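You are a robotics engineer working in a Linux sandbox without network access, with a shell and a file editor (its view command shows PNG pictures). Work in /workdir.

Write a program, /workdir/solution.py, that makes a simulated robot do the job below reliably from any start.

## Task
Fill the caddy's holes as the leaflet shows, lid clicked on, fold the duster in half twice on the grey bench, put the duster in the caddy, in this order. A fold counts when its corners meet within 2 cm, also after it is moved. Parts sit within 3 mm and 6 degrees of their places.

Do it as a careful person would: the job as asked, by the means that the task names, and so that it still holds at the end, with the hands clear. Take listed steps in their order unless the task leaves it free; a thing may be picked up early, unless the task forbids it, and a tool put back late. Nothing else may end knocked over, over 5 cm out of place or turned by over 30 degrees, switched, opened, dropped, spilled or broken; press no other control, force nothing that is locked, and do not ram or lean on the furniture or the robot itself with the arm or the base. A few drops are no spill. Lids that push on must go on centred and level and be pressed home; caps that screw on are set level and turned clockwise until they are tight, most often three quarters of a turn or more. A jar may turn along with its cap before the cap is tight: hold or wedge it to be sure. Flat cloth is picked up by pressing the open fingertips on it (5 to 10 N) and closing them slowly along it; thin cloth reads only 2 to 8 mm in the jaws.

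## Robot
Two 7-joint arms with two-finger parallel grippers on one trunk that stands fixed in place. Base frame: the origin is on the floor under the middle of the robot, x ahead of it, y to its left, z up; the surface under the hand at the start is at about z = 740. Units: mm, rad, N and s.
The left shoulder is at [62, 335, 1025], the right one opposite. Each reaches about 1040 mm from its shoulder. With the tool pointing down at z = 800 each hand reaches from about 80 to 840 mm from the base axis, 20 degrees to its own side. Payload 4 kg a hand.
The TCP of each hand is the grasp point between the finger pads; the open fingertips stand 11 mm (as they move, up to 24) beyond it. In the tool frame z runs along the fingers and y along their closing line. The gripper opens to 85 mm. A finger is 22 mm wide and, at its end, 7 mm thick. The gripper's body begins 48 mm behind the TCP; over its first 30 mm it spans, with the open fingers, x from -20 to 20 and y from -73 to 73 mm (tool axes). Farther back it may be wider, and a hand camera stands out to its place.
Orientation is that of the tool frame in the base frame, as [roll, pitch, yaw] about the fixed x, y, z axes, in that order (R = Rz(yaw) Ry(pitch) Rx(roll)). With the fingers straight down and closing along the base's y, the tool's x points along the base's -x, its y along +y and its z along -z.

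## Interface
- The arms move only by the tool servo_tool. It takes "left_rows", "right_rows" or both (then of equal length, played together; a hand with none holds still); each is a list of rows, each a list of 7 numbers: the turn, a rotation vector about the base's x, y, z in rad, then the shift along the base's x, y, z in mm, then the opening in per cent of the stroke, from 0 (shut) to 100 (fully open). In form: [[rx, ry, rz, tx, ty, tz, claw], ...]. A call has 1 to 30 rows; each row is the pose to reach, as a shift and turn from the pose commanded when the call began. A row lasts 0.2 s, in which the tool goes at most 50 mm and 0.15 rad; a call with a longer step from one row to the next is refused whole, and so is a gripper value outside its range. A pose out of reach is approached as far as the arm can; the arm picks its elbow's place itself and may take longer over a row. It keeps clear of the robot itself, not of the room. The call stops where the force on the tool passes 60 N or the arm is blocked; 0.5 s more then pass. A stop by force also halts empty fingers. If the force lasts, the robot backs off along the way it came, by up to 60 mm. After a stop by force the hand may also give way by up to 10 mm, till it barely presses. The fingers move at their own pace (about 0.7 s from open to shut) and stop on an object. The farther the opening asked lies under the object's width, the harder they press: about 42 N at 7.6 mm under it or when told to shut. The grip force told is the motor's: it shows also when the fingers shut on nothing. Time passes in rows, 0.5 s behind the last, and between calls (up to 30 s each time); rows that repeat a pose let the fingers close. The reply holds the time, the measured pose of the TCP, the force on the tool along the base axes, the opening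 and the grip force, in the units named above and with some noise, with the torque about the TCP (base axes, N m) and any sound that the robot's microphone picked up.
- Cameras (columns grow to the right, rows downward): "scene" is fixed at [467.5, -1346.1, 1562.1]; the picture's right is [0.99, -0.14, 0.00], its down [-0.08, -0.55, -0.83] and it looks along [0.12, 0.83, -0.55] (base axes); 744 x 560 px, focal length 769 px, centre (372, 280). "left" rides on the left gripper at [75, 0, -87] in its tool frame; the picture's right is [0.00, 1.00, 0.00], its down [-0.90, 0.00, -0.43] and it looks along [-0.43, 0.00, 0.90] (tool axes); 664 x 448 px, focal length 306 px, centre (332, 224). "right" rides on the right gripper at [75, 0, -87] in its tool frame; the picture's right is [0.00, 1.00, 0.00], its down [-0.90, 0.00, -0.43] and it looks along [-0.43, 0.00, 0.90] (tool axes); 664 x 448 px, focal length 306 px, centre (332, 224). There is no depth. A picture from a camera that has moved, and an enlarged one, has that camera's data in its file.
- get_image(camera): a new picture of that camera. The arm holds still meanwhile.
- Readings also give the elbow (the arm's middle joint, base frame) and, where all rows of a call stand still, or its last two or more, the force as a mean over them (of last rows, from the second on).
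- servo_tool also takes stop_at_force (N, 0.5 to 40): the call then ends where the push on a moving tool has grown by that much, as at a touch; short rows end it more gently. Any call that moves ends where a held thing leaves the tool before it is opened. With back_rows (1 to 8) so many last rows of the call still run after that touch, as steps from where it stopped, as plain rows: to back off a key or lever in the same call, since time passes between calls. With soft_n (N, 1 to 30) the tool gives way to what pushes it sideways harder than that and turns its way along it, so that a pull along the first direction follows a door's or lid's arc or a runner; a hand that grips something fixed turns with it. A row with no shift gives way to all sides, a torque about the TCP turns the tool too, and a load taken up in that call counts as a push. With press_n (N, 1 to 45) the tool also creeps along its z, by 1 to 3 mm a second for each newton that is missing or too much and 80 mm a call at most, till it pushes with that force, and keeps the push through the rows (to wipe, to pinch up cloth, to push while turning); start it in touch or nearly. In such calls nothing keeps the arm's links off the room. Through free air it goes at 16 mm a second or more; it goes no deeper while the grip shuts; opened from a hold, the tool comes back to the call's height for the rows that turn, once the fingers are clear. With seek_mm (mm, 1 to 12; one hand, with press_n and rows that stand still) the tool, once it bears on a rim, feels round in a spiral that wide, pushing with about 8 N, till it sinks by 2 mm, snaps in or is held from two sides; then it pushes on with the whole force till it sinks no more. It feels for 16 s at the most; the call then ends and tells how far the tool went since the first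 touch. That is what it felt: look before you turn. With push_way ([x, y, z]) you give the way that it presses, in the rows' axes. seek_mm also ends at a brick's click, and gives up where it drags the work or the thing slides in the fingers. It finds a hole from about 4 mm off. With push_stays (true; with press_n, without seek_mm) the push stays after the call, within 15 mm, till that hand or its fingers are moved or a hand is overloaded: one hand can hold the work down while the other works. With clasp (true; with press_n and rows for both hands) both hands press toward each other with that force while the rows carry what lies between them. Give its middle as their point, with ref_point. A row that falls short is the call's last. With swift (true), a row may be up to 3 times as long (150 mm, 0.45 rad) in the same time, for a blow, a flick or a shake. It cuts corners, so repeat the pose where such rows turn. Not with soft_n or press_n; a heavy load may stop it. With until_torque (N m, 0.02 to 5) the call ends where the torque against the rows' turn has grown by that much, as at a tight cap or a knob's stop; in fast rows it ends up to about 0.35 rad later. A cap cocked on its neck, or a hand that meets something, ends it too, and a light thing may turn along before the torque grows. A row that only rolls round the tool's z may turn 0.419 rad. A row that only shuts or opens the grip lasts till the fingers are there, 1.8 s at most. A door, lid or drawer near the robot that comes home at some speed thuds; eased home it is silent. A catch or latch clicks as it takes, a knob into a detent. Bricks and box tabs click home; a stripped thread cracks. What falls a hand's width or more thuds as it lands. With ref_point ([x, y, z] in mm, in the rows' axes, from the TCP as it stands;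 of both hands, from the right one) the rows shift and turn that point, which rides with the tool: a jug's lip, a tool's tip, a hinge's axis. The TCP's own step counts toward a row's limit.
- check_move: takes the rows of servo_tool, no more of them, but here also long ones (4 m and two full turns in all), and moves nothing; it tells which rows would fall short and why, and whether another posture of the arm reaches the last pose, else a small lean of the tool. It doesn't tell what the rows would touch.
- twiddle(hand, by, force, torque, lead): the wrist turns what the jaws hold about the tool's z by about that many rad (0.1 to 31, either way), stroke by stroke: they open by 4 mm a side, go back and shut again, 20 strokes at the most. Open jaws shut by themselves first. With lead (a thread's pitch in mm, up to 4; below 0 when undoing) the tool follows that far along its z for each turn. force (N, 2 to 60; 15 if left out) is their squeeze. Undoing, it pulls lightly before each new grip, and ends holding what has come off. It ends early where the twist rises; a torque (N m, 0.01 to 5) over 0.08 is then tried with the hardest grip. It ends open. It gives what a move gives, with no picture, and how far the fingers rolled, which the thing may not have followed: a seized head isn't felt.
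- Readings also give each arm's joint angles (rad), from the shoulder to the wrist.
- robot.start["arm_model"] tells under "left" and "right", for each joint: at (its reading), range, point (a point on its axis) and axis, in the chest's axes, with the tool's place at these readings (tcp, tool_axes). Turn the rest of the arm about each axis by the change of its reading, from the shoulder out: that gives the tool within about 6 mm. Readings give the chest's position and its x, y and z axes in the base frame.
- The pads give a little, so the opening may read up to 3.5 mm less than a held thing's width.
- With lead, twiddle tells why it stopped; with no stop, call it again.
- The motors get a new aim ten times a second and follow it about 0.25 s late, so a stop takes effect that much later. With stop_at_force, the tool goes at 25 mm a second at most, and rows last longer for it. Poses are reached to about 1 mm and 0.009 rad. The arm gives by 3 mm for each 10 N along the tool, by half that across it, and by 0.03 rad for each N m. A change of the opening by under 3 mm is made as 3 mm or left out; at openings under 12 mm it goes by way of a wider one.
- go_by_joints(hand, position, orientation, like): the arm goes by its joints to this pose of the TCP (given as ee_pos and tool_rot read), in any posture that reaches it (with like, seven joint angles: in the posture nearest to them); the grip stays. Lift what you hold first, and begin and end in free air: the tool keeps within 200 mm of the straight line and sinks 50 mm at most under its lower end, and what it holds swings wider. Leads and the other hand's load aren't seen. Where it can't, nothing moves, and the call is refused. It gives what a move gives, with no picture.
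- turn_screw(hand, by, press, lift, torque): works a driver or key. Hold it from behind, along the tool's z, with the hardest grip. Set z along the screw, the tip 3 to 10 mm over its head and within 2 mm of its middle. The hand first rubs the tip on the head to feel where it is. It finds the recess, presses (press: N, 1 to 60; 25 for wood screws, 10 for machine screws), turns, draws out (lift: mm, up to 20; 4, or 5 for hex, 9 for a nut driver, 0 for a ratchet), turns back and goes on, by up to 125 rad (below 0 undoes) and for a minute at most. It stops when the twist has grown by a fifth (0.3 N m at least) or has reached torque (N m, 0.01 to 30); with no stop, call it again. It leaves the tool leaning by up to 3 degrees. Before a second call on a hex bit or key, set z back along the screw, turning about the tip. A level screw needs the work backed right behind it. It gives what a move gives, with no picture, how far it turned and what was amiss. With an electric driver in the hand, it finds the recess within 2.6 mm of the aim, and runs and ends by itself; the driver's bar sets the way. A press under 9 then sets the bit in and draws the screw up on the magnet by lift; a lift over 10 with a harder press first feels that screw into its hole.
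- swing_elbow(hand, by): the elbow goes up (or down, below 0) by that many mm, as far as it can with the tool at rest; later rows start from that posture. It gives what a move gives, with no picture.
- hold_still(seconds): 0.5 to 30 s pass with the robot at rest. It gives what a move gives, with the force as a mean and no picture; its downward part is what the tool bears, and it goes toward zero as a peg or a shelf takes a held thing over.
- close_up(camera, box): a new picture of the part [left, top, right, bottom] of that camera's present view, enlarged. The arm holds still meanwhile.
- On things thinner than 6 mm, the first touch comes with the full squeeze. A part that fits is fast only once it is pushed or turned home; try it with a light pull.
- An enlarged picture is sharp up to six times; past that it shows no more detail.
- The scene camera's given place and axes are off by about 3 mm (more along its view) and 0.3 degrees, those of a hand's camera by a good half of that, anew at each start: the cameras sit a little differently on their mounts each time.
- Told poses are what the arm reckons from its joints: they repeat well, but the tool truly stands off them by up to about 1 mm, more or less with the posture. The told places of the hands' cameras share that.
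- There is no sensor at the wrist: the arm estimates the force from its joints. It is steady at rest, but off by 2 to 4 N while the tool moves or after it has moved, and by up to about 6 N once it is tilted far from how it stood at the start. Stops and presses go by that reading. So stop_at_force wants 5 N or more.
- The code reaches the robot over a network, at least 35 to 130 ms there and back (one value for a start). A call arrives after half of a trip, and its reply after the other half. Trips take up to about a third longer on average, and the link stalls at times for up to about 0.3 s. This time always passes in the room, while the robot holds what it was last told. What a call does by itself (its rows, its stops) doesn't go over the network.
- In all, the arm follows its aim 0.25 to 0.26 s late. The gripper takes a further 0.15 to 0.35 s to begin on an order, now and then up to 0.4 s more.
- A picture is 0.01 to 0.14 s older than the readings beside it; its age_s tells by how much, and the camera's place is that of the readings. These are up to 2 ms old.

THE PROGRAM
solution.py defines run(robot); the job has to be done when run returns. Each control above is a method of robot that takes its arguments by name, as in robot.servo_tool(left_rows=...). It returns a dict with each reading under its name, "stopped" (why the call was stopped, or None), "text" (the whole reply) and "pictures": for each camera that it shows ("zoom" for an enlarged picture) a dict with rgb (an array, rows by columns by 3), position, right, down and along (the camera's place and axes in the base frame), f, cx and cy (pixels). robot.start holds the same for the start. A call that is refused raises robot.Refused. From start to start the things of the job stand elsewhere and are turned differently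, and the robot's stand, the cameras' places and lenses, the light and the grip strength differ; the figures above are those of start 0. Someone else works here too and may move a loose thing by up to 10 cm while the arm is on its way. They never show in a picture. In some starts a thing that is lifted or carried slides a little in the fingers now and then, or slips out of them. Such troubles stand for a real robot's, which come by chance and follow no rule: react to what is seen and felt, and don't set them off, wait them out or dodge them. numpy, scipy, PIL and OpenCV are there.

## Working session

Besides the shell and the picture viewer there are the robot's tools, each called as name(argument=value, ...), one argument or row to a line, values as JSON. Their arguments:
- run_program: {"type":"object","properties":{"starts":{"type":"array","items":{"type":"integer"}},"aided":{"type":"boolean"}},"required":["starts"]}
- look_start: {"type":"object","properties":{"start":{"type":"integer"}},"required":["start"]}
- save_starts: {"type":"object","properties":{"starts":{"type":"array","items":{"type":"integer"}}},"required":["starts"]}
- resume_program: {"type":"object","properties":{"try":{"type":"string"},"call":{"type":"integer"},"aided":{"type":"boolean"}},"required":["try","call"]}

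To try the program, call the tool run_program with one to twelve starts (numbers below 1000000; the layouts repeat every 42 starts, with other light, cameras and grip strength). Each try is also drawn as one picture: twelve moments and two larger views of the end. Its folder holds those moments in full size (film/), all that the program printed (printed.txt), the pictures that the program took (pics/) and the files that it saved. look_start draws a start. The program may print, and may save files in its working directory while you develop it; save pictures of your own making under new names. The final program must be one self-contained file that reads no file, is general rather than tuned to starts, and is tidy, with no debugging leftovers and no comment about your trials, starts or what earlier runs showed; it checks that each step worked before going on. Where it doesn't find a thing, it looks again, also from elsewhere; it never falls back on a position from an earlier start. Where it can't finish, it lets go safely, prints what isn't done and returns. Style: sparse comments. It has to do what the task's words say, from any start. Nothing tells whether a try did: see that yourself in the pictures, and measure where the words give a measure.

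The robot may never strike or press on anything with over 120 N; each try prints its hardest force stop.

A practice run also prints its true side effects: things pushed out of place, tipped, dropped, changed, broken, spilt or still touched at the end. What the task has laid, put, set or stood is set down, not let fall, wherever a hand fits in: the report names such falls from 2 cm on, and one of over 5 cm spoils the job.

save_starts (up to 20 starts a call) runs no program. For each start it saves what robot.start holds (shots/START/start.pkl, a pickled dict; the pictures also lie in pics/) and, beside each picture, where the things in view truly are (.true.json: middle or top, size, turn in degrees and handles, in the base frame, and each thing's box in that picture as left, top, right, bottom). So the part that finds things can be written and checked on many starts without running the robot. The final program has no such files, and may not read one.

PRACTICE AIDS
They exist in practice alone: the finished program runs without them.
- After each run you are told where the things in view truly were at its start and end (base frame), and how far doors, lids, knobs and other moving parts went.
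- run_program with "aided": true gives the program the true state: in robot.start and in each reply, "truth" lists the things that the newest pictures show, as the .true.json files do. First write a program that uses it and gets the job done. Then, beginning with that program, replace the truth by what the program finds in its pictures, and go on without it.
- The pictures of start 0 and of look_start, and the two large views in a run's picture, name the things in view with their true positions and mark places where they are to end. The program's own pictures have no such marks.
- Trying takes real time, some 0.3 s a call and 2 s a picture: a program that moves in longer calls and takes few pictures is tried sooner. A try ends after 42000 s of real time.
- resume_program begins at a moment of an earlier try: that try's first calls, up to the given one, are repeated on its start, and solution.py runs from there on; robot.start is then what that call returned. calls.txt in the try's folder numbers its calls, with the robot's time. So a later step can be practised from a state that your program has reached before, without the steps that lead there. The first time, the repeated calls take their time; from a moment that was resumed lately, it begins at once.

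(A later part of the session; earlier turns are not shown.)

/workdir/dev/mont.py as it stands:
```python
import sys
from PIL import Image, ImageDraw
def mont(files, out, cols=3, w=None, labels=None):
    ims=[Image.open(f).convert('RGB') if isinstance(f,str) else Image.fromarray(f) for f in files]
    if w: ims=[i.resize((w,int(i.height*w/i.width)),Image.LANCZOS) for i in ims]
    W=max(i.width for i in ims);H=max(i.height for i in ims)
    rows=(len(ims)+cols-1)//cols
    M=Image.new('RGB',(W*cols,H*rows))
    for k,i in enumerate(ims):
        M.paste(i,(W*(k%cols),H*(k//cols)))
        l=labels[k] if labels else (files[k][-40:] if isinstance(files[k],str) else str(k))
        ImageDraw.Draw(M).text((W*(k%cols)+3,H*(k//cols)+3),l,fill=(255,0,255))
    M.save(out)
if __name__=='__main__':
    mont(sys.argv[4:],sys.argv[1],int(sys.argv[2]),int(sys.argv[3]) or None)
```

```bash
cd /workdir && ls -R runs/005_start1 | head -60; head -c 3000 runs/005_start1/printed.txt; cat runs/005_start1/calls.txt
```

```text
runs/005_start1:
calls.txt
film
film.png
pics
printed.txt
solution.py

runs/005_start1/film:
00_0s.png
01_0s.png
02_0s.png
03_0s.png
04_0s.png
05_0s.png
06_4s.png
07_4s.png
08_4s.png
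09_4s.png
10_4s.png
11_4s.png

runs/005_start1/pics:
000_left.json
000_left.png
000_right.json
000_right.png
000_scene.json
000_scene.png
001_zoom.json
001_zoom.png
002_zoom.json
002_zoom.png
003_zoom.json
003_zoom.png
004_zoom.json
004_zoom.png
005_zoom.json
005_zoom.png
006_zoom.json
006_zoom.png
007_zoom.json
007_zoom.png
008_zoom.json
008_zoom.png
009_zoom.json
009_zoom.png
010_zoom.json
010_zoom.png
011_zoom.json
011_zoom.png
013_left.json
013_left.png
/workdir/runs/005_start1 2 ['Refused', '__class__', '__copy__', '__deepcopy__', '__delattr__', '__dict__', '__dir__', '__doc__', '__eq__', '__firstlineno__', '__format__', '__ge__', '__getattr__', '__getattribute__', '__getstate__', '__gt__', '__hash__', '__init__', '__init_subclass__', '__le__', '__lt__', '__module__', '__ne__', '__new__', '__reduce__', '__reduce_ex__', '__repr__', '__setattr__', '__sizeof__', '__static_attributes__', '__str__', '__subclasshook__', '__weakref__', '_answer', '_n', 'start']
0.5103440284729004 1.64 times; it has an f, cx and cy of its own {'position': array([ 116.1, -848.5, 1446.8]), 'right': array([ 0.8618, -0.5073,  0.    ]), 'down': array([-0.2999, -0.5093, -0.8066]), 'along': array([ 0.4092,  0.6951, -0.591 ]), 'f': 1263.4, 'cx': 133.1, 'cy': 320.2, 'age_s': 0.107, 'rgb': (560, 744, 3)}
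0.3975405693054199 4.00 times; it has an f, cx and cy of its own {'position': array([ 116.1, -848.5, 1446.8]), 'right': array([ 0.8618, -0.5073,  0.    ]), 'down': array([-0.2999, -0.5093, -0.8066]), 'along': array([ 0.4092,  0.6951, -0.591 ]), 'f': 3077.2, 'cx': -220.0, 'cy': 760.0, 'age_s': 0.12, 'rgb': (560, 744, 3)}
0.3706936836242676 4.00 times; it has an f, cx and cy of its own {'position': array([ 116.1, -848.5, 1446.8]), 'right': array([ 0.8618, -0.5073,  0.    ]), 'down': array([-0.2999, -0.5093, -0.8066]), 'along': array([ 0.4092,  0.6951, -0.591 ]), 'f': 3077.2, 'cx': -620.0, 'cy': 600.0, 'age_s': 0.124, 'rgb': (560, 744, 3)}
0.3833425045013428 4.00 times; it has an f, cx and cy of its own {'position': array([ 116.1, -848.5, 1446.8]), 'right': array([ 0.8618, -0.5073,  0.    ]), 'down': array([-0.2999, -0.5093, -0.8066]), 'along': array([ 0.4092,  0.6951, -0.591 ]), 'f': 3077.2, 'cx': -744.0, 'cy': 440.0, 'age_s': 0.138, 'rgb': (560, 744, 3)}
0.4094252586364746 4.00 times; it has an f, cx and cy of its own {'position': array([ 116.1, -848.5, 1446.8]), 'right': array([ 0.8618, -0.5073,  0.    ]), 'down': array([-0.2999, -0.5093, -0.8066]), 'along': array([ 0.4092,  0.6951, -0.591 ]), 'f': 3077.2, 'cx': -80.0, 'cy': 400.0, 'age_s': 0.118, 'rgb': (560, 744, 3)}
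0.3813924789428711 4.00 times; it has an f, cx and cy of its own {'position': array([ 116.1, -848.5, 1446.8]), 'right': array([ 0.8618, -0.5073,  0.    ]), 'down': array([-0.2999, -0.5093, -0.8066]), 'along': array([ 0.4092,  0.6951, -0.591 ]), 'f': 3077.2, 'cx': -380.0, 'cy': 160.0, 'age_s': 0.132, 'rgb': (560, 744, 3)}
0.353670597076416 4.00 times; it has an f, cx and cy of its own {'position': array([ 116.1, -848.5, 1446.8]), 'right': array([ 0.8618, -0.5073,  0.    ]), 'down': array([-0.2999, -0.5093, -0.8066]), 'along': array([ 0.4092,  0.6951, -0.591 ]), 'f': 3077.2, 'cx': -620.0, 'cy': -40.0, 'age_s': 0.112, 'rgb': (560, 744, 3)}
1.3908908367156982 clock: 3.5
left_ee_pos: [423.8, 142.3, 998.3]
left_tool_rot: [3.142, 0.0, 3.14]
left_ft_force: [3.2, 1.1, 1.2]
left_ft_torque: [-0.2, 0.51, -0.02]
left_width: 85.3
left_finger_force: 0.1
left_joint angles: [-0.051 0.1 s close_up
2 0.1 s close_up
3 0.2 s close_up
4 0.3 s close_up
5 0.4 s close_up
6 0.5 s close_up
7 0.5 s close_up
8 0.6 s close_up
9 0.7 s close_up
10 0.8 s close_up
11 0.9 s close_up
12 3.5 s servo_tool
13 3.5 s get_image
```

```bash
cd /workdir && python3 dev/mont.py tmp/m.png 3 660 runs/005_start1/pics/00[2-7]_zoom.png;  python3 dev/mont.py tmp/m2.png 2 0 runs/005_start1/pics/00[89]_zoom.png runs/005_start1/pics/01[01]_zoom.png
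```

```text
(no output)
```

View /workdir/tmp/m.png

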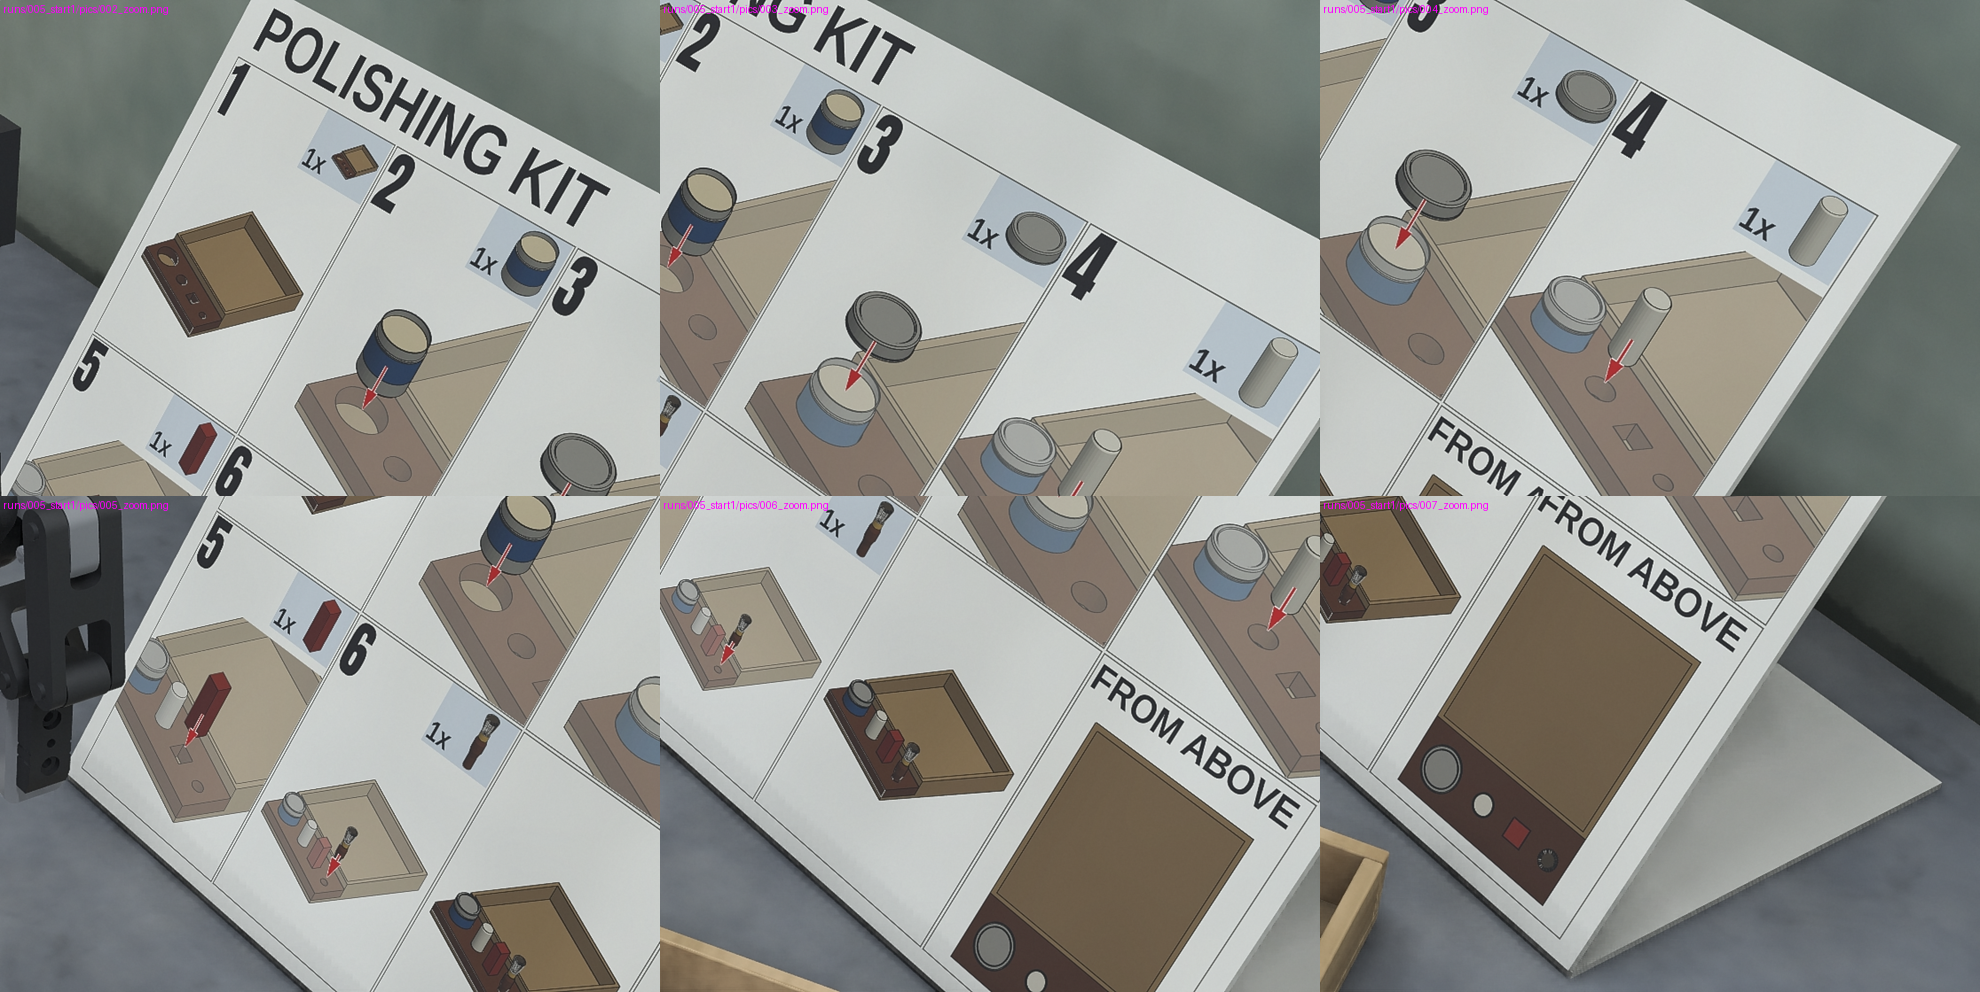

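View /workdir/tmp/m2.png

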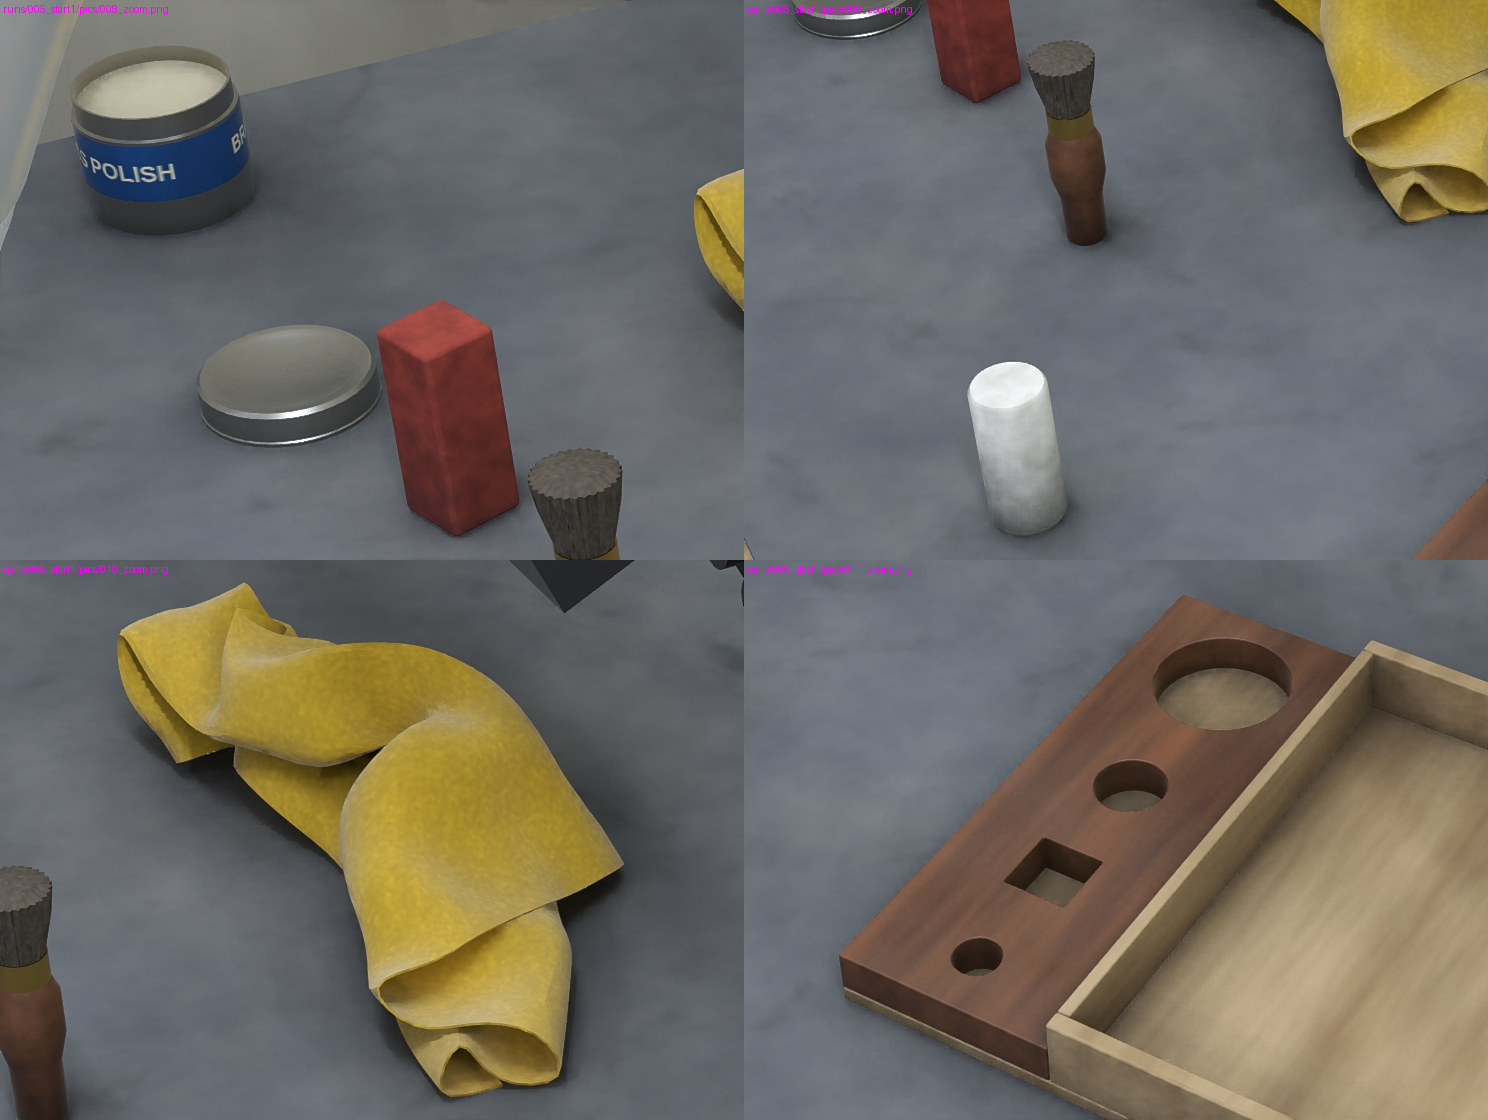

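```bash
cd /workdir
mkdir -p src && cat > src/a_motion.py <<'E'
import itertools
import math

import cv2
import numpy as np
from scipy import ndimage, optimize
from scipy.spatial.transform import Rotation

HANDS = ("left", "right")
OTHER = {"left": "right", "right": "left"}
SIDE = {"left": 1.0, "right": -1.0}
SHOULDER = {"left": np.array([60.0, 330.0, 1025.0]), "right": np.array([60.0, -330.0, 1025.0])}
WRIST_TO_TCP = 309.5
WRIST_REACH = (275.0, 712.0)
STROKE = 85.0
UP = np.array([0.0, 0.0, 1.0])


class Failed(Exception):
    """A step that did not work."""


def unit(v):
    v = np.asarray(v, float)
    return v / max(np.linalg.norm(v), 1e-9)


def norm(v):
    return float(np.linalg.norm(v))


def wrap(a, period=2 * math.pi):
    return (a + period / 2) % period - period / 2


def at(xy, z):
    return np.array([xy[0], xy[1], z], float)


def way(angle):
    return np.array([math.cos(angle), math.sin(angle)])


def bearing(v):
    return math.atan2(v[1], v[0])


def across(v):
    return np.array([-v[1], v[0]])


def turn(vector):
    return Rotation.from_rotvec(vector).as_matrix()


def tool_axes(heading, pitch=0.0, roll=0.0):
    """Fingers down with the camera towards heading; pitch swings the fingertips that way."""
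    c, s = math.cos(heading), math.sin(heading)
    down = np.array([[c, s, 0.0], [s, -c, 0.0], [0.0, 0.0, -1.0]])
    return down @ turn([0.0, pitch, 0.0]) @ turn([roll, 0.0, 0.0])


def leaning(heading, lean):
    """Like tool_axes, with the fingertips swung along the level vector lean by its length."""
    return turn([lean[1], -lean[0], 0.0]) @ tool_axes(heading)


def split_axes(axes):
    """The heading and the lean of a tool orientation."""
    z = axes[:, 2]
    lean = unit(z[:2]) * math.atan2(norm(z[:2]), -z[2])
    upright = turn([-lean[1], lean[0], 0.0]) @ axes
    return bearing(upright[:, 0]), lean


def wrist_of(hand, pos, axes):
    return np.asarray(pos) - WRIST_TO_TCP * axes[:, 2] - SHOULDER[hand]


def wrist_roll(hand, pos, axes):
    """How far the camera is turned from pointing away from the shoulder."""
    return wrap(split_axes(axes)[0] - bearing(wrist_of(hand, pos, axes)))


def strain(hand, pos, axes):
    """Zero for an easy pose, one or more for a pose that the arm cannot be trusted to reach."""
    wrist = wrist_of(hand, pos, axes)
    span, level = norm(wrist), norm(wrist[:2])
    upper, fore = 421.0, 314.5
    dip = math.acos(np.clip((fore ** 2 + span ** 2 - upper ** 2) / (2 * fore * span), -1, 1))
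    slope = math.atan2(wrist[2], level) - dip
    forearm = at(unit(wrist[:2]) * math.cos(slope), math.sin(slope))
    bend = math.acos(np.clip(forearm @ axes[:, 2], -1, 1))
    return max(0.0,
               (span - WRIST_REACH[1]) / 70 + 1,
               (WRIST_REACH[0] - span) / 50 + 1,
               (170 - level) / 60 + 1,
               (abs(wrist_roll(hand, pos, axes)) - 2.5) / 0.6 + 1,
               (bend - 1.95) / 0.2 + 1,
               (0.2 - bend) / 0.2 + 1)


def eased(count):
    t = np.arange(1, count + 1) / count
    return 0.5 * t + 0.25 * (1 - np.cos(math.pi * t))


class Rig:
    """The robot's arms and cameras, in absolute poses and millimetres of opening."""

    def __init__(self, robot):
        self.robot = robot
        self.state = dict(robot.start)
        self.claw = {hand: STROKE for hand in HANDS}
        self.mount = {hand: (np.eye(3), np.zeros(3)) for hand in HANDS}

    def call(self, name, **arguments):
        reply = getattr(self.robot, name)(**arguments)
        self.state.update(reply)
        return reply

    def pos(self, hand):
        return np.array(self.state[hand + "_ee_pos"], float)

    def axes(self, hand):
        return Rotation.from_euler("xyz", self.state[hand + "_tool_rot"]).as_matrix()

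    def width(self, hand):
        return self.state[hand + "_width"]

    def force(self, hand):
        return np.array(self.state[hand + "_ft_force"], float)

    def roll(self, hand):
        rough = -SIDE[hand] * self.state[hand + "_joint angles"][6]
        return rough + wrap(wrist_roll(hand, self.pos(hand), self.axes(hand)) - rough)

    def play(self, tracks, **options):
        """Runs lists of (position, axes, opening), one for each hand, at five a second."""
        count = len(next(iter(tracks.values())))
        origin = {hand: (self.pos(hand), self.axes(hand)) for hand in tracks}
        for first in range(0, count, 30):
            rows = {}
            for hand, track in tracks.items():
                pos, axes = origin[hand]
                part = track[first:first + 30]
                rows[hand + "_rows"] = [
                    [*map(float, Rotation.from_matrix(r @ axes.T).as_rotvec()), *map(float, p - pos),
                     float(np.clip(100 * w / STROKE, 0, 100))] for p, r, w in part]
                origin[hand] = part[-1][:2]
                self.claw[hand] = part[-1][2]
            reply = self.call("servo_tool", **rows, **options)
            if reply["stopped"]:
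                break
        return reply

    def course(self, hand, pos, axes):
        """The straight way to a pose that keeps the wrist in range, its length and its turn."""
        start = self.pos(hand)
        heading, lean = split_axes(self.axes(hand))
        goal_heading, goal_lean = split_axes(axes)
        swing = wrap(bearing(wrist_of(hand, pos, axes)) - bearing(wrist_of(hand, start, self.axes(hand))))
        rough = wrist_roll(hand, pos, axes) - self.roll(hand) + swing
        spin = wrap(goal_heading - heading)
        if abs(spin) > 0.15:
            spin = rough + wrap(spin - rough)

        def pose(t):
            return start + t * (pos - start), leaning(heading + t * spin, lean + t * (goal_lean - lean))
        return pose, norm(pos - start), abs(spin) + norm(goal_lean - lean)

    def move_all(self, goals, speed=180.0, **options):
        """Takes each hand to its (position, axes, opening); None keeps what it has."""
        plans, count = {}, 1
        for hand, (pos, axes, claw) in goals.items():
            pos = self.pos(hand) if pos is None else np.asarray(pos, float)
            axes = self.axes(hand) if axes is None else axes
            pose, length, angle = self.course(hand, pos, axes)
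            plans[hand] = pose, self.claw[hand] if claw is None else claw
            count = max(count, math.ceil(length / (0.2 * speed)), math.ceil(angle / 0.112))
        return self.play({hand: [(*pose(t), claw) for t in eased(count)]
                          for hand, (pose, claw) in plans.items()}, **options)

    def move(self, hand, pos=None, axes=None, claw=None, **options):
        return self.move_all({hand: (pos, axes, claw)}, **options)

    def shift(self, hand, by, **options):
        return self.move(hand, self.pos(hand) + by, **options)

    def jaws(self, openings, rows=1, **options):
        """Takes the jaws of each hand to an opening, evenly over so many rows."""
        tracks = {hand: [(self.pos(hand), self.axes(hand), w)
                         for w in np.linspace(self.claw[hand], goal, rows + 1)[1:]]
                  for hand, goal in openings.items()}
        return self.play({hand: track + track[-1:] * 2 for hand, track in tracks.items()}, **options)

    def look(self, camera, box=None):
        if box is None:
            picture = self.call("get_image", camera=camera)["pictures"][camera]
        else:
            picture = self.call("close_up", camera=camera, box=[int(b) for b in box])["pictures"]["zoom"]
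        view = View(picture)
        if camera in HANDS:
            view.remount(self.axes(camera), *self.mount[camera])
        return view


class View:
    """A picture with its camera."""

    def __init__(self, picture):
        self.rgb = np.ascontiguousarray(picture["rgb"], np.uint8)
        self.origin = np.array(picture["position"], float)
        self.frame = np.array([picture["right"], picture["down"], picture["along"]], float).T
        self.f = float(picture["f"])
        self.centre = np.array([picture["cx"], picture["cy"]], float) - 0.5
        self.size = np.array(self.rgb.shape[1::-1])

    def remount(self, axes, twist, offset):
        self.frame = axes @ twist @ axes.T @ self.frame
        self.origin = self.origin + axes @ offset

    def project(self, points):
        local = (np.asarray(points, float) - self.origin) @ self.frame
        return self.f * local[..., :2] / np.maximum(local[..., 2:], 1e-3) + self.centre

    def rays(self, pixels):
        flat = (np.asarray(pixels, float) - self.centre) / self.f
        return np.concatenate([flat, np.ones_like(flat[..., :1])], -1) @ self.frame.T

    def on_level(self, pixels, z):
        rays = self.rays(pixels)
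        return self.origin + rays * (z - self.origin[2]) / np.minimum(rays[..., 2:], -1e-3)

    def shows(self, points, margin=0):
        pixels = self.project(points)
        return np.all((pixels >= margin) & (pixels <= self.size - 1 - margin), -1)
E
cat > dev/load.py <<'E'
import glob
G={'__name__':'sol'}
def load(g):
    for f in sorted(glob.glob('/workdir/src/*.py')):
        exec(compile(open(f).read(),f,'exec'),g)
    exec(compile(open('/workdir/dev/aids.py').read(),'aids','exec'),g)
E
cat > dev/aids.py <<'E'
import time as _time, pickle as _pickle
np.set_printoptions(precision=1,suppress=True,linewidth=200)
def truth(rig,name):
    for t in rig.state.get('truth') or []:
        if t['name']==name: return t
def corners(rig):
    t=truth(rig,'duster')
    return None if t is None else np.array(t['own_corners'])
def zoom_scene(rig,p,r=250):
    v=View(rig.robot.start['pictures']['scene']) if 'scene' in rig.robot.start['pictures'] else getattr(rig,'_sv',None) or rig.look('scene')
    rig._sv=v
    c=v.project(p); s=r*v.f/norm(p-v.origin)
    return rig.look('scene',[max(0,c[0]-s*1.33),max(0,c[1]-s),min(744,c[0]+s*1.33),min(560,c[1]+s)])
def show(rig,tag):
    t=truth(rig,'duster')
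    print(tag,'t=%.0f'%rig.state['clock'],'real %.0f'%(_time.time()-_T0),'w',rig.width('left'),rig.width('right'),None if t is None else (np.array(t['own_corners']).astype(int).tolist(),t['lies_open'],{k:v for k,v in t.items() if k not in('name','centre','corners','own_corners','lies_open','box')}),rig.state['stopped'] or '')
_T0=_time.time()
E
cat > solution.py <<'E'
import sys; sys.path.insert(0,'/workdir/dev')
import load; load.load(globals())
def run(robot):
    rig=Rig(robot); show(rig,'start')
    c=np.array(truth(rig,'duster')['centre'])
    R=tool_axes(math.radians(90))
    r=rig.move('left',at(c,960),R); print(r['text'])
    rig.look('left')
    C=corners(rig); k=np.argmax(C[:,2]); p=C[k]
    rig.move('left',at(p,830),R,claw=50)
    r=rig.move('left',at(p,745),stop_at_force=6); print(r['text']); show(rig,'down')
    rig.look('left')
    r=rig.jaws({'left':0},rows=8,press_n=6); print(r['text']); show(rig,'shut')
    rig.look('left'); zoom_scene(rig,p,120)
    rig.move('left',at([600,250],1230)); zoom_scene(rig,at([600,250],1000),280); show(rig,'up')
    rig.call('hold_still',seconds=2); show(rig,'up2')
    rig.move('left',at([600,400],1180)); show(rig,'a')
    rig.move('left',at([600,0],770),speed=100); show(rig,'b')
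    rig.jaws({'left':50}); 
    rig.move('left',at([600,0],900)); rig.move('left',at([600,200],1000),tool_axes(math.pi/2,0.2),claw=85); rig.look('left'); show(rig,'c')
E
```

```text
(no output)
```

run_program(
  starts=[28],
  aided=true,
)

```text
start 28: the program ran to its end; ended at 39 s after 18 calls; force stops 0; side effects: none; picture: runs/006_start28/film.png
truly, at the start (base frame, mm): wooden caddy middle [608.0, -470.0, 757.0], turned 133.0 degrees; blue polish can middle [506.0, -127.0, 761.0], turned 130.0 degrees; white lime stick middle [482.0, -231.0, 768.0], turned -114.0 degrees; red rouge bar middle [478.0, -10.0, 771.0], turned -105.0 degrees; dabbing brush middle [720.0, -246.0, 781.0], turned -43.0 degrees; can lid middle [480.0, 74.0, 745.0], turned -126.0 degrees; duster middle [709.0, 193.0, 756.0], its own corners [[779.0, 254.0, 741.0], [730.0, 201.0, 741.0], [634.0, 52.0, 741.0], [744.0, 155.0, 757.0]], 24% lying open; grey bench top [725.0, -130.0, 740.0], turned -90.0 degrees; caddy top [578.0, -499.0, 746.0], turned 133.0 degrees
truly, at the end (base frame, mm): wooden caddy middle [608.0, -470.0, 757.0], turned 133.0 degrees; blue polish can middle [506.0, -127.0, 761.0], turned 130.0 degrees; white lime stick middle [482.0, -231.0, 768.0], turned -114.0 degrees; red rouge bar middle [478.0, -10.0, 771.0], turned -105.0 degrees; dabbing brush middle [720.0, -246.0, 781.0], turned -43.0 degrees; can lid middle [480.0, 74.0, 745.0], turned -126.0 degrees; duster middle [595.0, 85.0, 757.0], its own corners [[613.0, 227.0, 741.0], [636.0, 24.0, 761.0], [684.0, 139.0, 747.0], [597.0, 10.0, 763.0]], 27% lying open; grey bench top [725.0, -130.0, 740.0], turned -90.0 degrees; caddy top [578.0, -499.0, 746.0], turned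 133.0 degrees; leaflet middle [888.0, 1.0, 873.0], turned -90.0 degrees
]
right_ee_pos: [460.5, -432.2, 1034.6]
right_tool_rot: [-3.141, -0.002, 3.141]
right_ft_force: [0.3, -0.1, -0.5]
right_ft_torque: [0.19, 0.06, -0.05]
right_width: 85.2
right_finger_force: 0.2
right_joint angles: [0.456, 0.361, 0.995, 1.606, -0.307, 1.344, -2.562]
right_elbow: [201.1, -270.2, 1417.0]
left joints allow a turn about the tool's z of: [4.887, -1.396]
chest position: [-0.1, 0.0, 1024.8]
chest axes: [[1.0, 0.0, 0.0], [0.0, 1.0, 0.0], [0.0, 0.0, 1.0]]
stopped in row 3 (left hand): the force on the tool changed by as much as was asked; the commanded pose now lies on the row's line, as far along as the tool got
down t=15 real 12 w 50.4 85.2 ([[778, 251, 741], [730, 202, 741], [633, 51, 741], [745, 152, 750]], 0.23, {'top_z': 798.0}) stopped in row 3 (left hand): the force on the tool changed by as much as was asked; the commanded pose now lies on the row's line, as far along as the tool got
clock: 19.1
left_ee_pos: [745.5, 153.9, 767.4]
left_tool_rot: [3.138, 0.002, 1.564]
left_ft_force: [-1.1, -0.6, 6.2]
left_mean force: [-1.74, -0.91, 6.15]
left_ft_torque: [0.15, -0.09, 0.11]
left_width: 2.4
left_finger_force: 33.8
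left_joint angles: [0.419, 1.309, 0.764, 0.562, -0.745, 1.414, -1.6]
left_elbow: [435.0, 171.0, 1129.2]
right_ee_pos: [460.4, -432.2, 1034.6]
right_tool_rot: [-3.141, -0.002, 3.141]
right_ft_force: [0.3, -0.1, -0.5]
right_mean force: [0.34, -0.14, -0.47]
right_ft_torque: [0.19, 0.06, -0.06]
right_width: 85.2
right_finger_force: 0.1
right_joint angles: [0.456, 0.361, 0.995, 1.606, -0.307, 1.344, -2.562]
right_elbow: [201.1, -270.2, 1417.0]
left joints allow a turn about the tool's z of: [4.887, -1.396]
chest position: [-0.3, 0.0, 1024.8]
chest axes: [[1.0, 0.0, 0.0002], [0.0, 1.0, 0.0], [-0.0002, 0.0, 1.0]]
shut t=19 real 27 w 2.4 85.2 ([[778, 249, 741], [721, 195, 741], [638, 50, 741], [745, 166, 752]], 0.22, {'top_z': 799.0}) 
up t=23 real 43 w 2.0 85.2 ([[629, 341, 963], [618, 261, 1117], [662, 235, 961], [611, 253, 1163]], 0.15, {'top_z': 1182.0}) 
up2 t=26 real 50 w 2.0 85.2 ([[624, 340, 961], [617, 261, 1116], [656, 234, 959], [611, 253, 1163]], 0.15, {'top_z': 1182.0}) 
a t=28 real 54 w 2.0 85.2 ([[616, 510, 965], [607, 419, 1117], [647, 392, 960], [600, 411, 1163]], 0.15, {'top_z': 1182.0}) 
b t=34 real 74 w 2.0 85.2 ([[613, 227, 741], [632, 23, 757], [684, 138, 748], [599, 12, 754]], 0.27, {'top_z': 799.0}) 
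c t=39 real 80 w 84.8 85.2 ([[613, 227, 741], [636, 24, 761], [684, 139, 747], [597, 10, 763]], 0.27, {'top_z': 798.0})
```

```bash
cd /workdir && ls runs/006_start28/pics/*.png; grep -E "left_ee_pos|stopped|reach" runs/006_start28/printed.txt; python3 dev/mont.py tmp/m.png 3 660 $(ls runs/006_start28/pics/*.png | grep -v 000_)
```

```text
runs/006_start28/pics/000_left.png
runs/006_start28/pics/000_right.png
runs/006_start28/pics/000_scene.png
runs/006_start28/pics/004_left.png
runs/006_start28/pics/008_left.png
runs/006_start28/pics/010_left.png
runs/006_start28/pics/011_zoom.png
runs/006_start28/pics/014_zoom.png
runs/006_start28/pics/023_left.png
left_ee_pos: [709.2, 193.5, 959.7]
left_ee_pos: [744.5, 154.2, 764.6]
stopped in row 3 (left hand): the force on the tool changed by as much as was asked; the commanded pose now lies on the row's line, as far along as the tool got
down t=15 real 12 w 50.4 85.2 ([[778, 251, 741], [730, 202, 741], [633, 51, 741], [745, 152, 750]], 0.23, {'top_z': 798.0}) stopped in row 3 (left hand): the force on the tool changed by as much as was asked; the commanded pose now lies on the row's line, as far along as the tool got
left_ee_pos: [745.5, 153.9, 767.4]
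```

View /workdir/tmp/m.png

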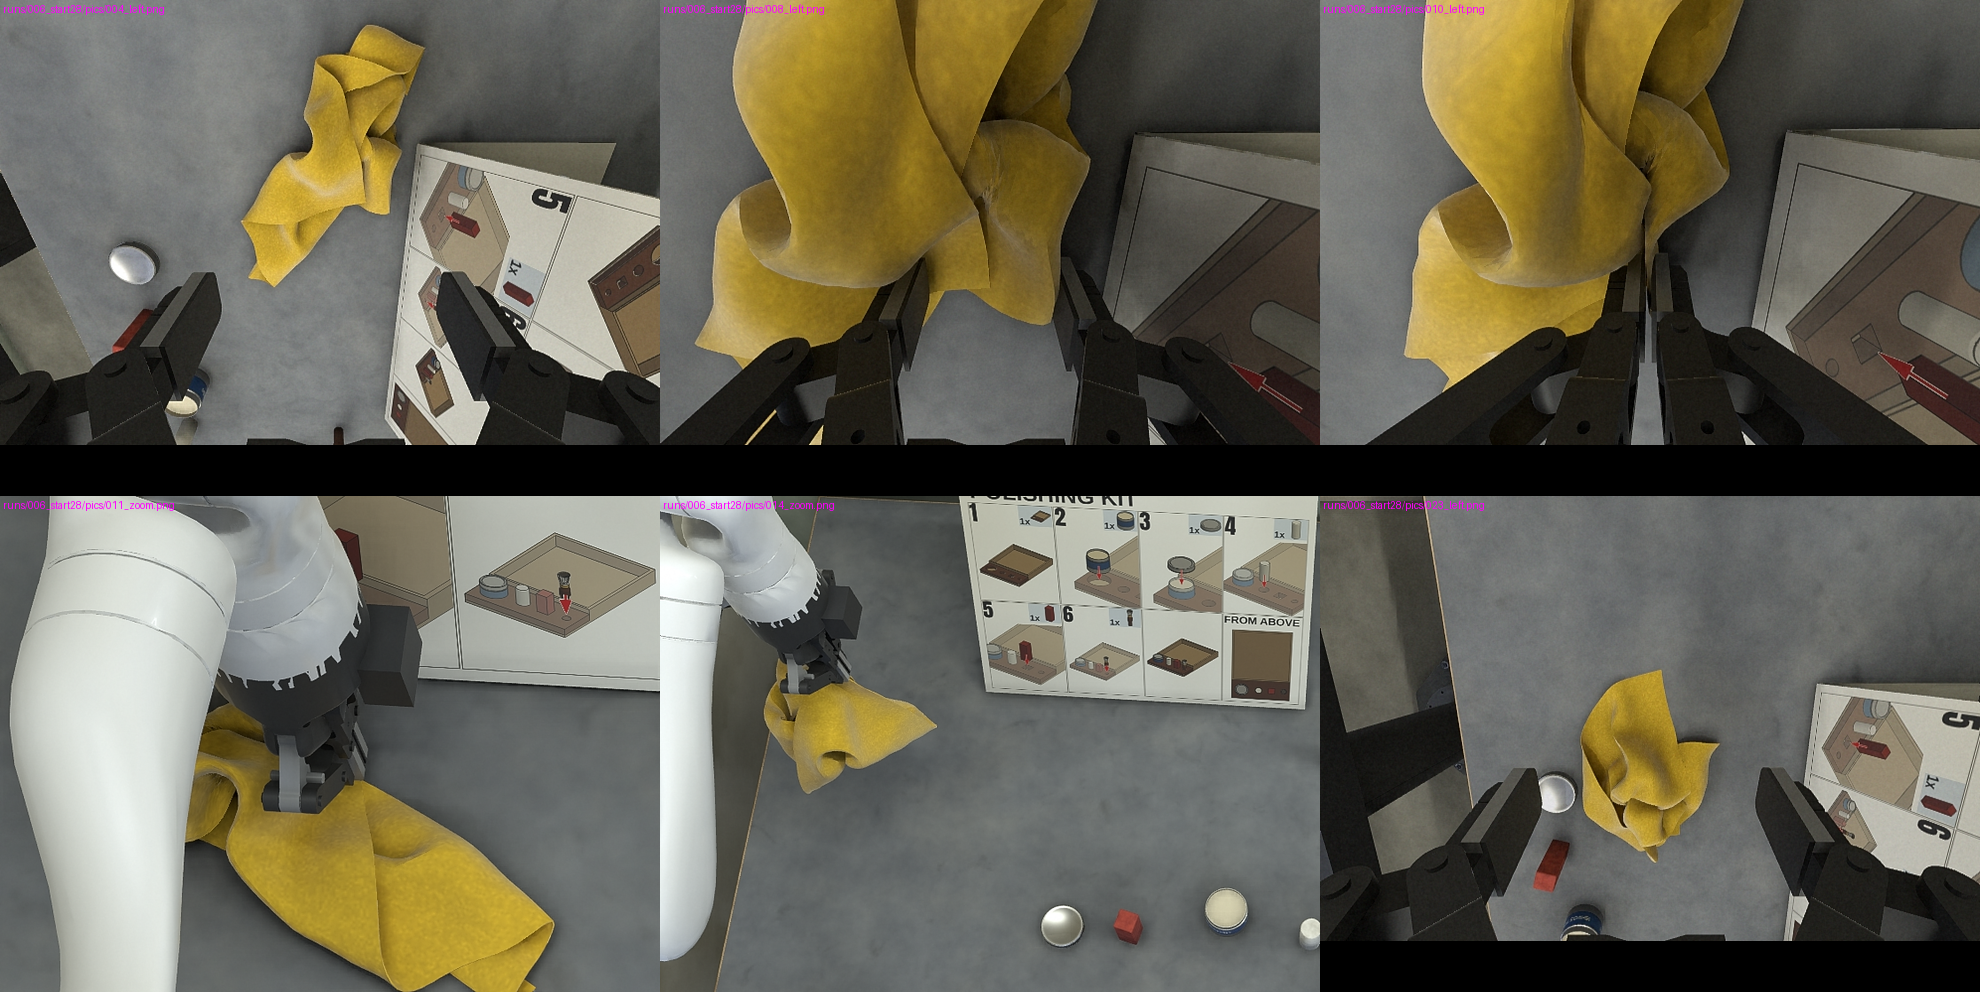

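```bash
cd /workdir && pip list 2>/dev/null | head -40; which gcc g++ cc; python3 - <<'E'
import pickle,json,numpy as np
from scipy.spatial.transform import Rotation as Ro
np.set_printoptions(precision=2,suppress=True,linewidth=200)
for s in [0,1,2,3,8,9,22,28,36,40,41,42,43,44,84]:
    d=pickle.load(open(f'shots/{s}/start.pkl','rb'))
    o=[]
    for h in ['left','right']:
        R=Ro.from_euler('xyz',d[h+'_tool_rot']).as_matrix(); p=d['pictures'][h]
        o+= [R.T@(p['position']-d[h+'_ee_pos']),R.T@p['along'],p['f']]
    T={}
    for c in ['scene','left','right']:
        for t in json.load(open(f'shots/{s}/pics/000_{c}.true.json'))['things']: T[t['name']]=t
    print(s,*o,d['pictures']['scene']['position'],d['pictures']['scene']['f'],T['grey bench']['top'],T['wooden caddy']['centre'],T['duster']['own_corners'][0])
E
python3 dev/mont.py tmp/m.png 6 330 $(for i in $(seq 12 41); do echo shots/$i/pics/000_scene.png; done)
```

```text
0 [ 75.22   0.18 -87.85] [-0.43 -0.    0.9 ] 306.0 [ 74.9    0.46 -87.1 ] [-0.43 -0.    0.9 ] 306.0 [  467.5 -1346.1  1562.1] 769.3 [775.0, -130.0, 740.0] [636.0, -508.0, 757.0] [737.0, 286.0, 741.0]
1 [ 75.    -0.16 -88.  ] [-0.43  0.    0.9 ] 306.0 [ 75.1    0.21 -87.3 ] [-0.43  0.    0.9 ] 306.0 [ 116.1 -848.5 1446.8] 769.3 [575.0, -130.0, 740.0] [483.0, -292.0, 757.0] [542.0, 270.0, 741.0]
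2 [ 75.2    0.09 -88.3 ] [-0.43 -0.    0.9 ] 306.0 [ 75.     0.29 -87.3 ] [-0.43 -0.    0.9 ] 306.0 [  106.6 -1221.4  2037.7] 769.3 [825.0, -30.0, 740.0] [628.0, -341.0, 757.0] [802.0, 367.0, 741.0]
3 [ 74.92   0.01 -88.05] [-0.43  0.    0.9 ] 306.0 [ 75.1    0.32 -87.3 ] [-0.43  0.    0.9 ] 306.0 [ 137.9 -898.9 1271.5] 751.8 [575.0, -80.0, 740.0] [450.0, -322.0, 757.0] [562.0, 352.0, 741.0]
8 [ 75.     0.18 -87.7 ] [-0.43  0.    0.9 ] 306.0 [ 74.9    0.28 -87.4 ] [-0.43 -0.    0.9 ] 306.0 [ 383.4  477.6 1654.5] 541.0 [775.0, -80.0, 740.0] [673.0, -374.0, 757.0] [771.0, 301.0, 741.0]
9 [ 75.03  -0.06 -87.65] [-0.43  0.    0.9 ] 306.0 [ 75.1   -0.19 -87.2 ] [-0.43  0.    0.9 ] 306.0 [ 129.9  432.9 1664.1] 529.4 [575.0, -30.0, 740.0] [483.0, -251.0, 757.0] [612.0, 407.0, 741.0]
22 [ 75.     0.18 -87.9 ] [-0.43  0.    0.9 ] 306.0 [ 74.7   -0.01 -87.3 ] [-0.43  0.    0.9 ] 306.0 [-294.9 -602.3 1804.8] 769.3 [725.0, 70.0, 740.0] [648.0, -244.0, 757.0] [676.0, 514.0, 747.0]
28 [ 74.81   0.11 -87.97] [-0.43 -0.    0.9 ] 306.0 [ 75.07   0.   -87.25] [-0.43 -0.    0.9 ] 306.0 [  96.8 -198.7 2237.4] 769.3 [725.0, -130.0, 740.0] [608.0, -470.0, 757.0] [779.0, 254.0, 741.0]
36 [ 75.    -0.17 -88.2 ] [-0.43  0.    0.9 ] 306.0 [ 75.2   -0.07 -87.4 ] [-0.43  0.    0.9 ] 306.0 [  86.9 -400.3 1871.1] 769.3 [675.0, 320.0, 740.0] [602.0, 183.0, 757.0] [632.0, 700.0, 741.0]
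40 [ 74.92  -0.2  -88.05] [-0.43 -0.    0.9 ] 306.0 [ 75.1    0.14 -87.2 ] [-0.43 -0.    0.9 ] 306.0 [  -28.5 -1162.6  1224.9] 769.3 [725.0, -30.0, 740.0] [610.0, -312.0, 757.0] [636.0, 389.0, 741.0]
41 [ 74.9    0.29 -88.3 ] [-0.43 -0.    0.9 ] 306.0 [ 74.83   0.04 -87.55] [-0.43 -0.    0.9 ] 306.0 [ 180.4 -834.3 1449.2] 701.1 [725.0, -80.0, 740.0] [613.0, -445.0, 757.0] [689.0, 382.0, 741.0]
42 [ 75.08  -0.22 -88.15] [-0.43 -0.    0.9 ] 306.0 [ 74.83  -0.01 -87.55] [-0.43  0.    0.9 ] 306.0 [ 587.8 -975.2 1510.4] 538.9 [775.0, -130.0, 740.0] [636.0, -508.0, 757.0] [737.0, 286.0, 741.0]
43 [ 75.18  -0.43 -88.15] [-0.43  0.    0.9 ] 306.0 [ 75.23   0.1  -87.15] [-0.43  0.    0.9 ] 306.0 [ -569.3 -1191.6  1846.5] 769.3 [575.0, -130.0, 740.0] [483.0, -292.0, 757.0] [542.0, 270.0, 741.0]
44 [ 75.     0.19 -87.7 ] [-0.43 -0.    0.9 ] 306.0 [ 74.9    0.18 -87.3 ] [-0.43  0.    0.9 ] 306.0 [ 193.9  276.3 2107.7] 769.3 [825.0, -30.0, 740.0] [628.0, -341.0, 757.0] [802.0, 367.0, 741.0]
84 [ 75.   -0.2 -87.9] [-0.43 -0.    0.9 ] 306.0 [ 74.93   0.02 -87.35] [-0.43  0.    0.9 ] 306.0 [ -39.   270.7 1508.7] 613.8 [775.0, -130.0, 740.0] [636.0, -508.0, 757.0] [737.0, 286.0, 741.0]which: no gcc in (/usr/local/sbin:/usr/local/bin:/usr/sbin:/usr/bin:/sbin:/bin)
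which: no g++ in (/usr/local/sbin:/usr/local/bin:/usr/sbin:/usr/bin:/sbin:/bin)
which: no cc in (/usr/local/sbin:/usr/local/bin:/usr/sbin:/usr/bin:/sbin:/bin)
```

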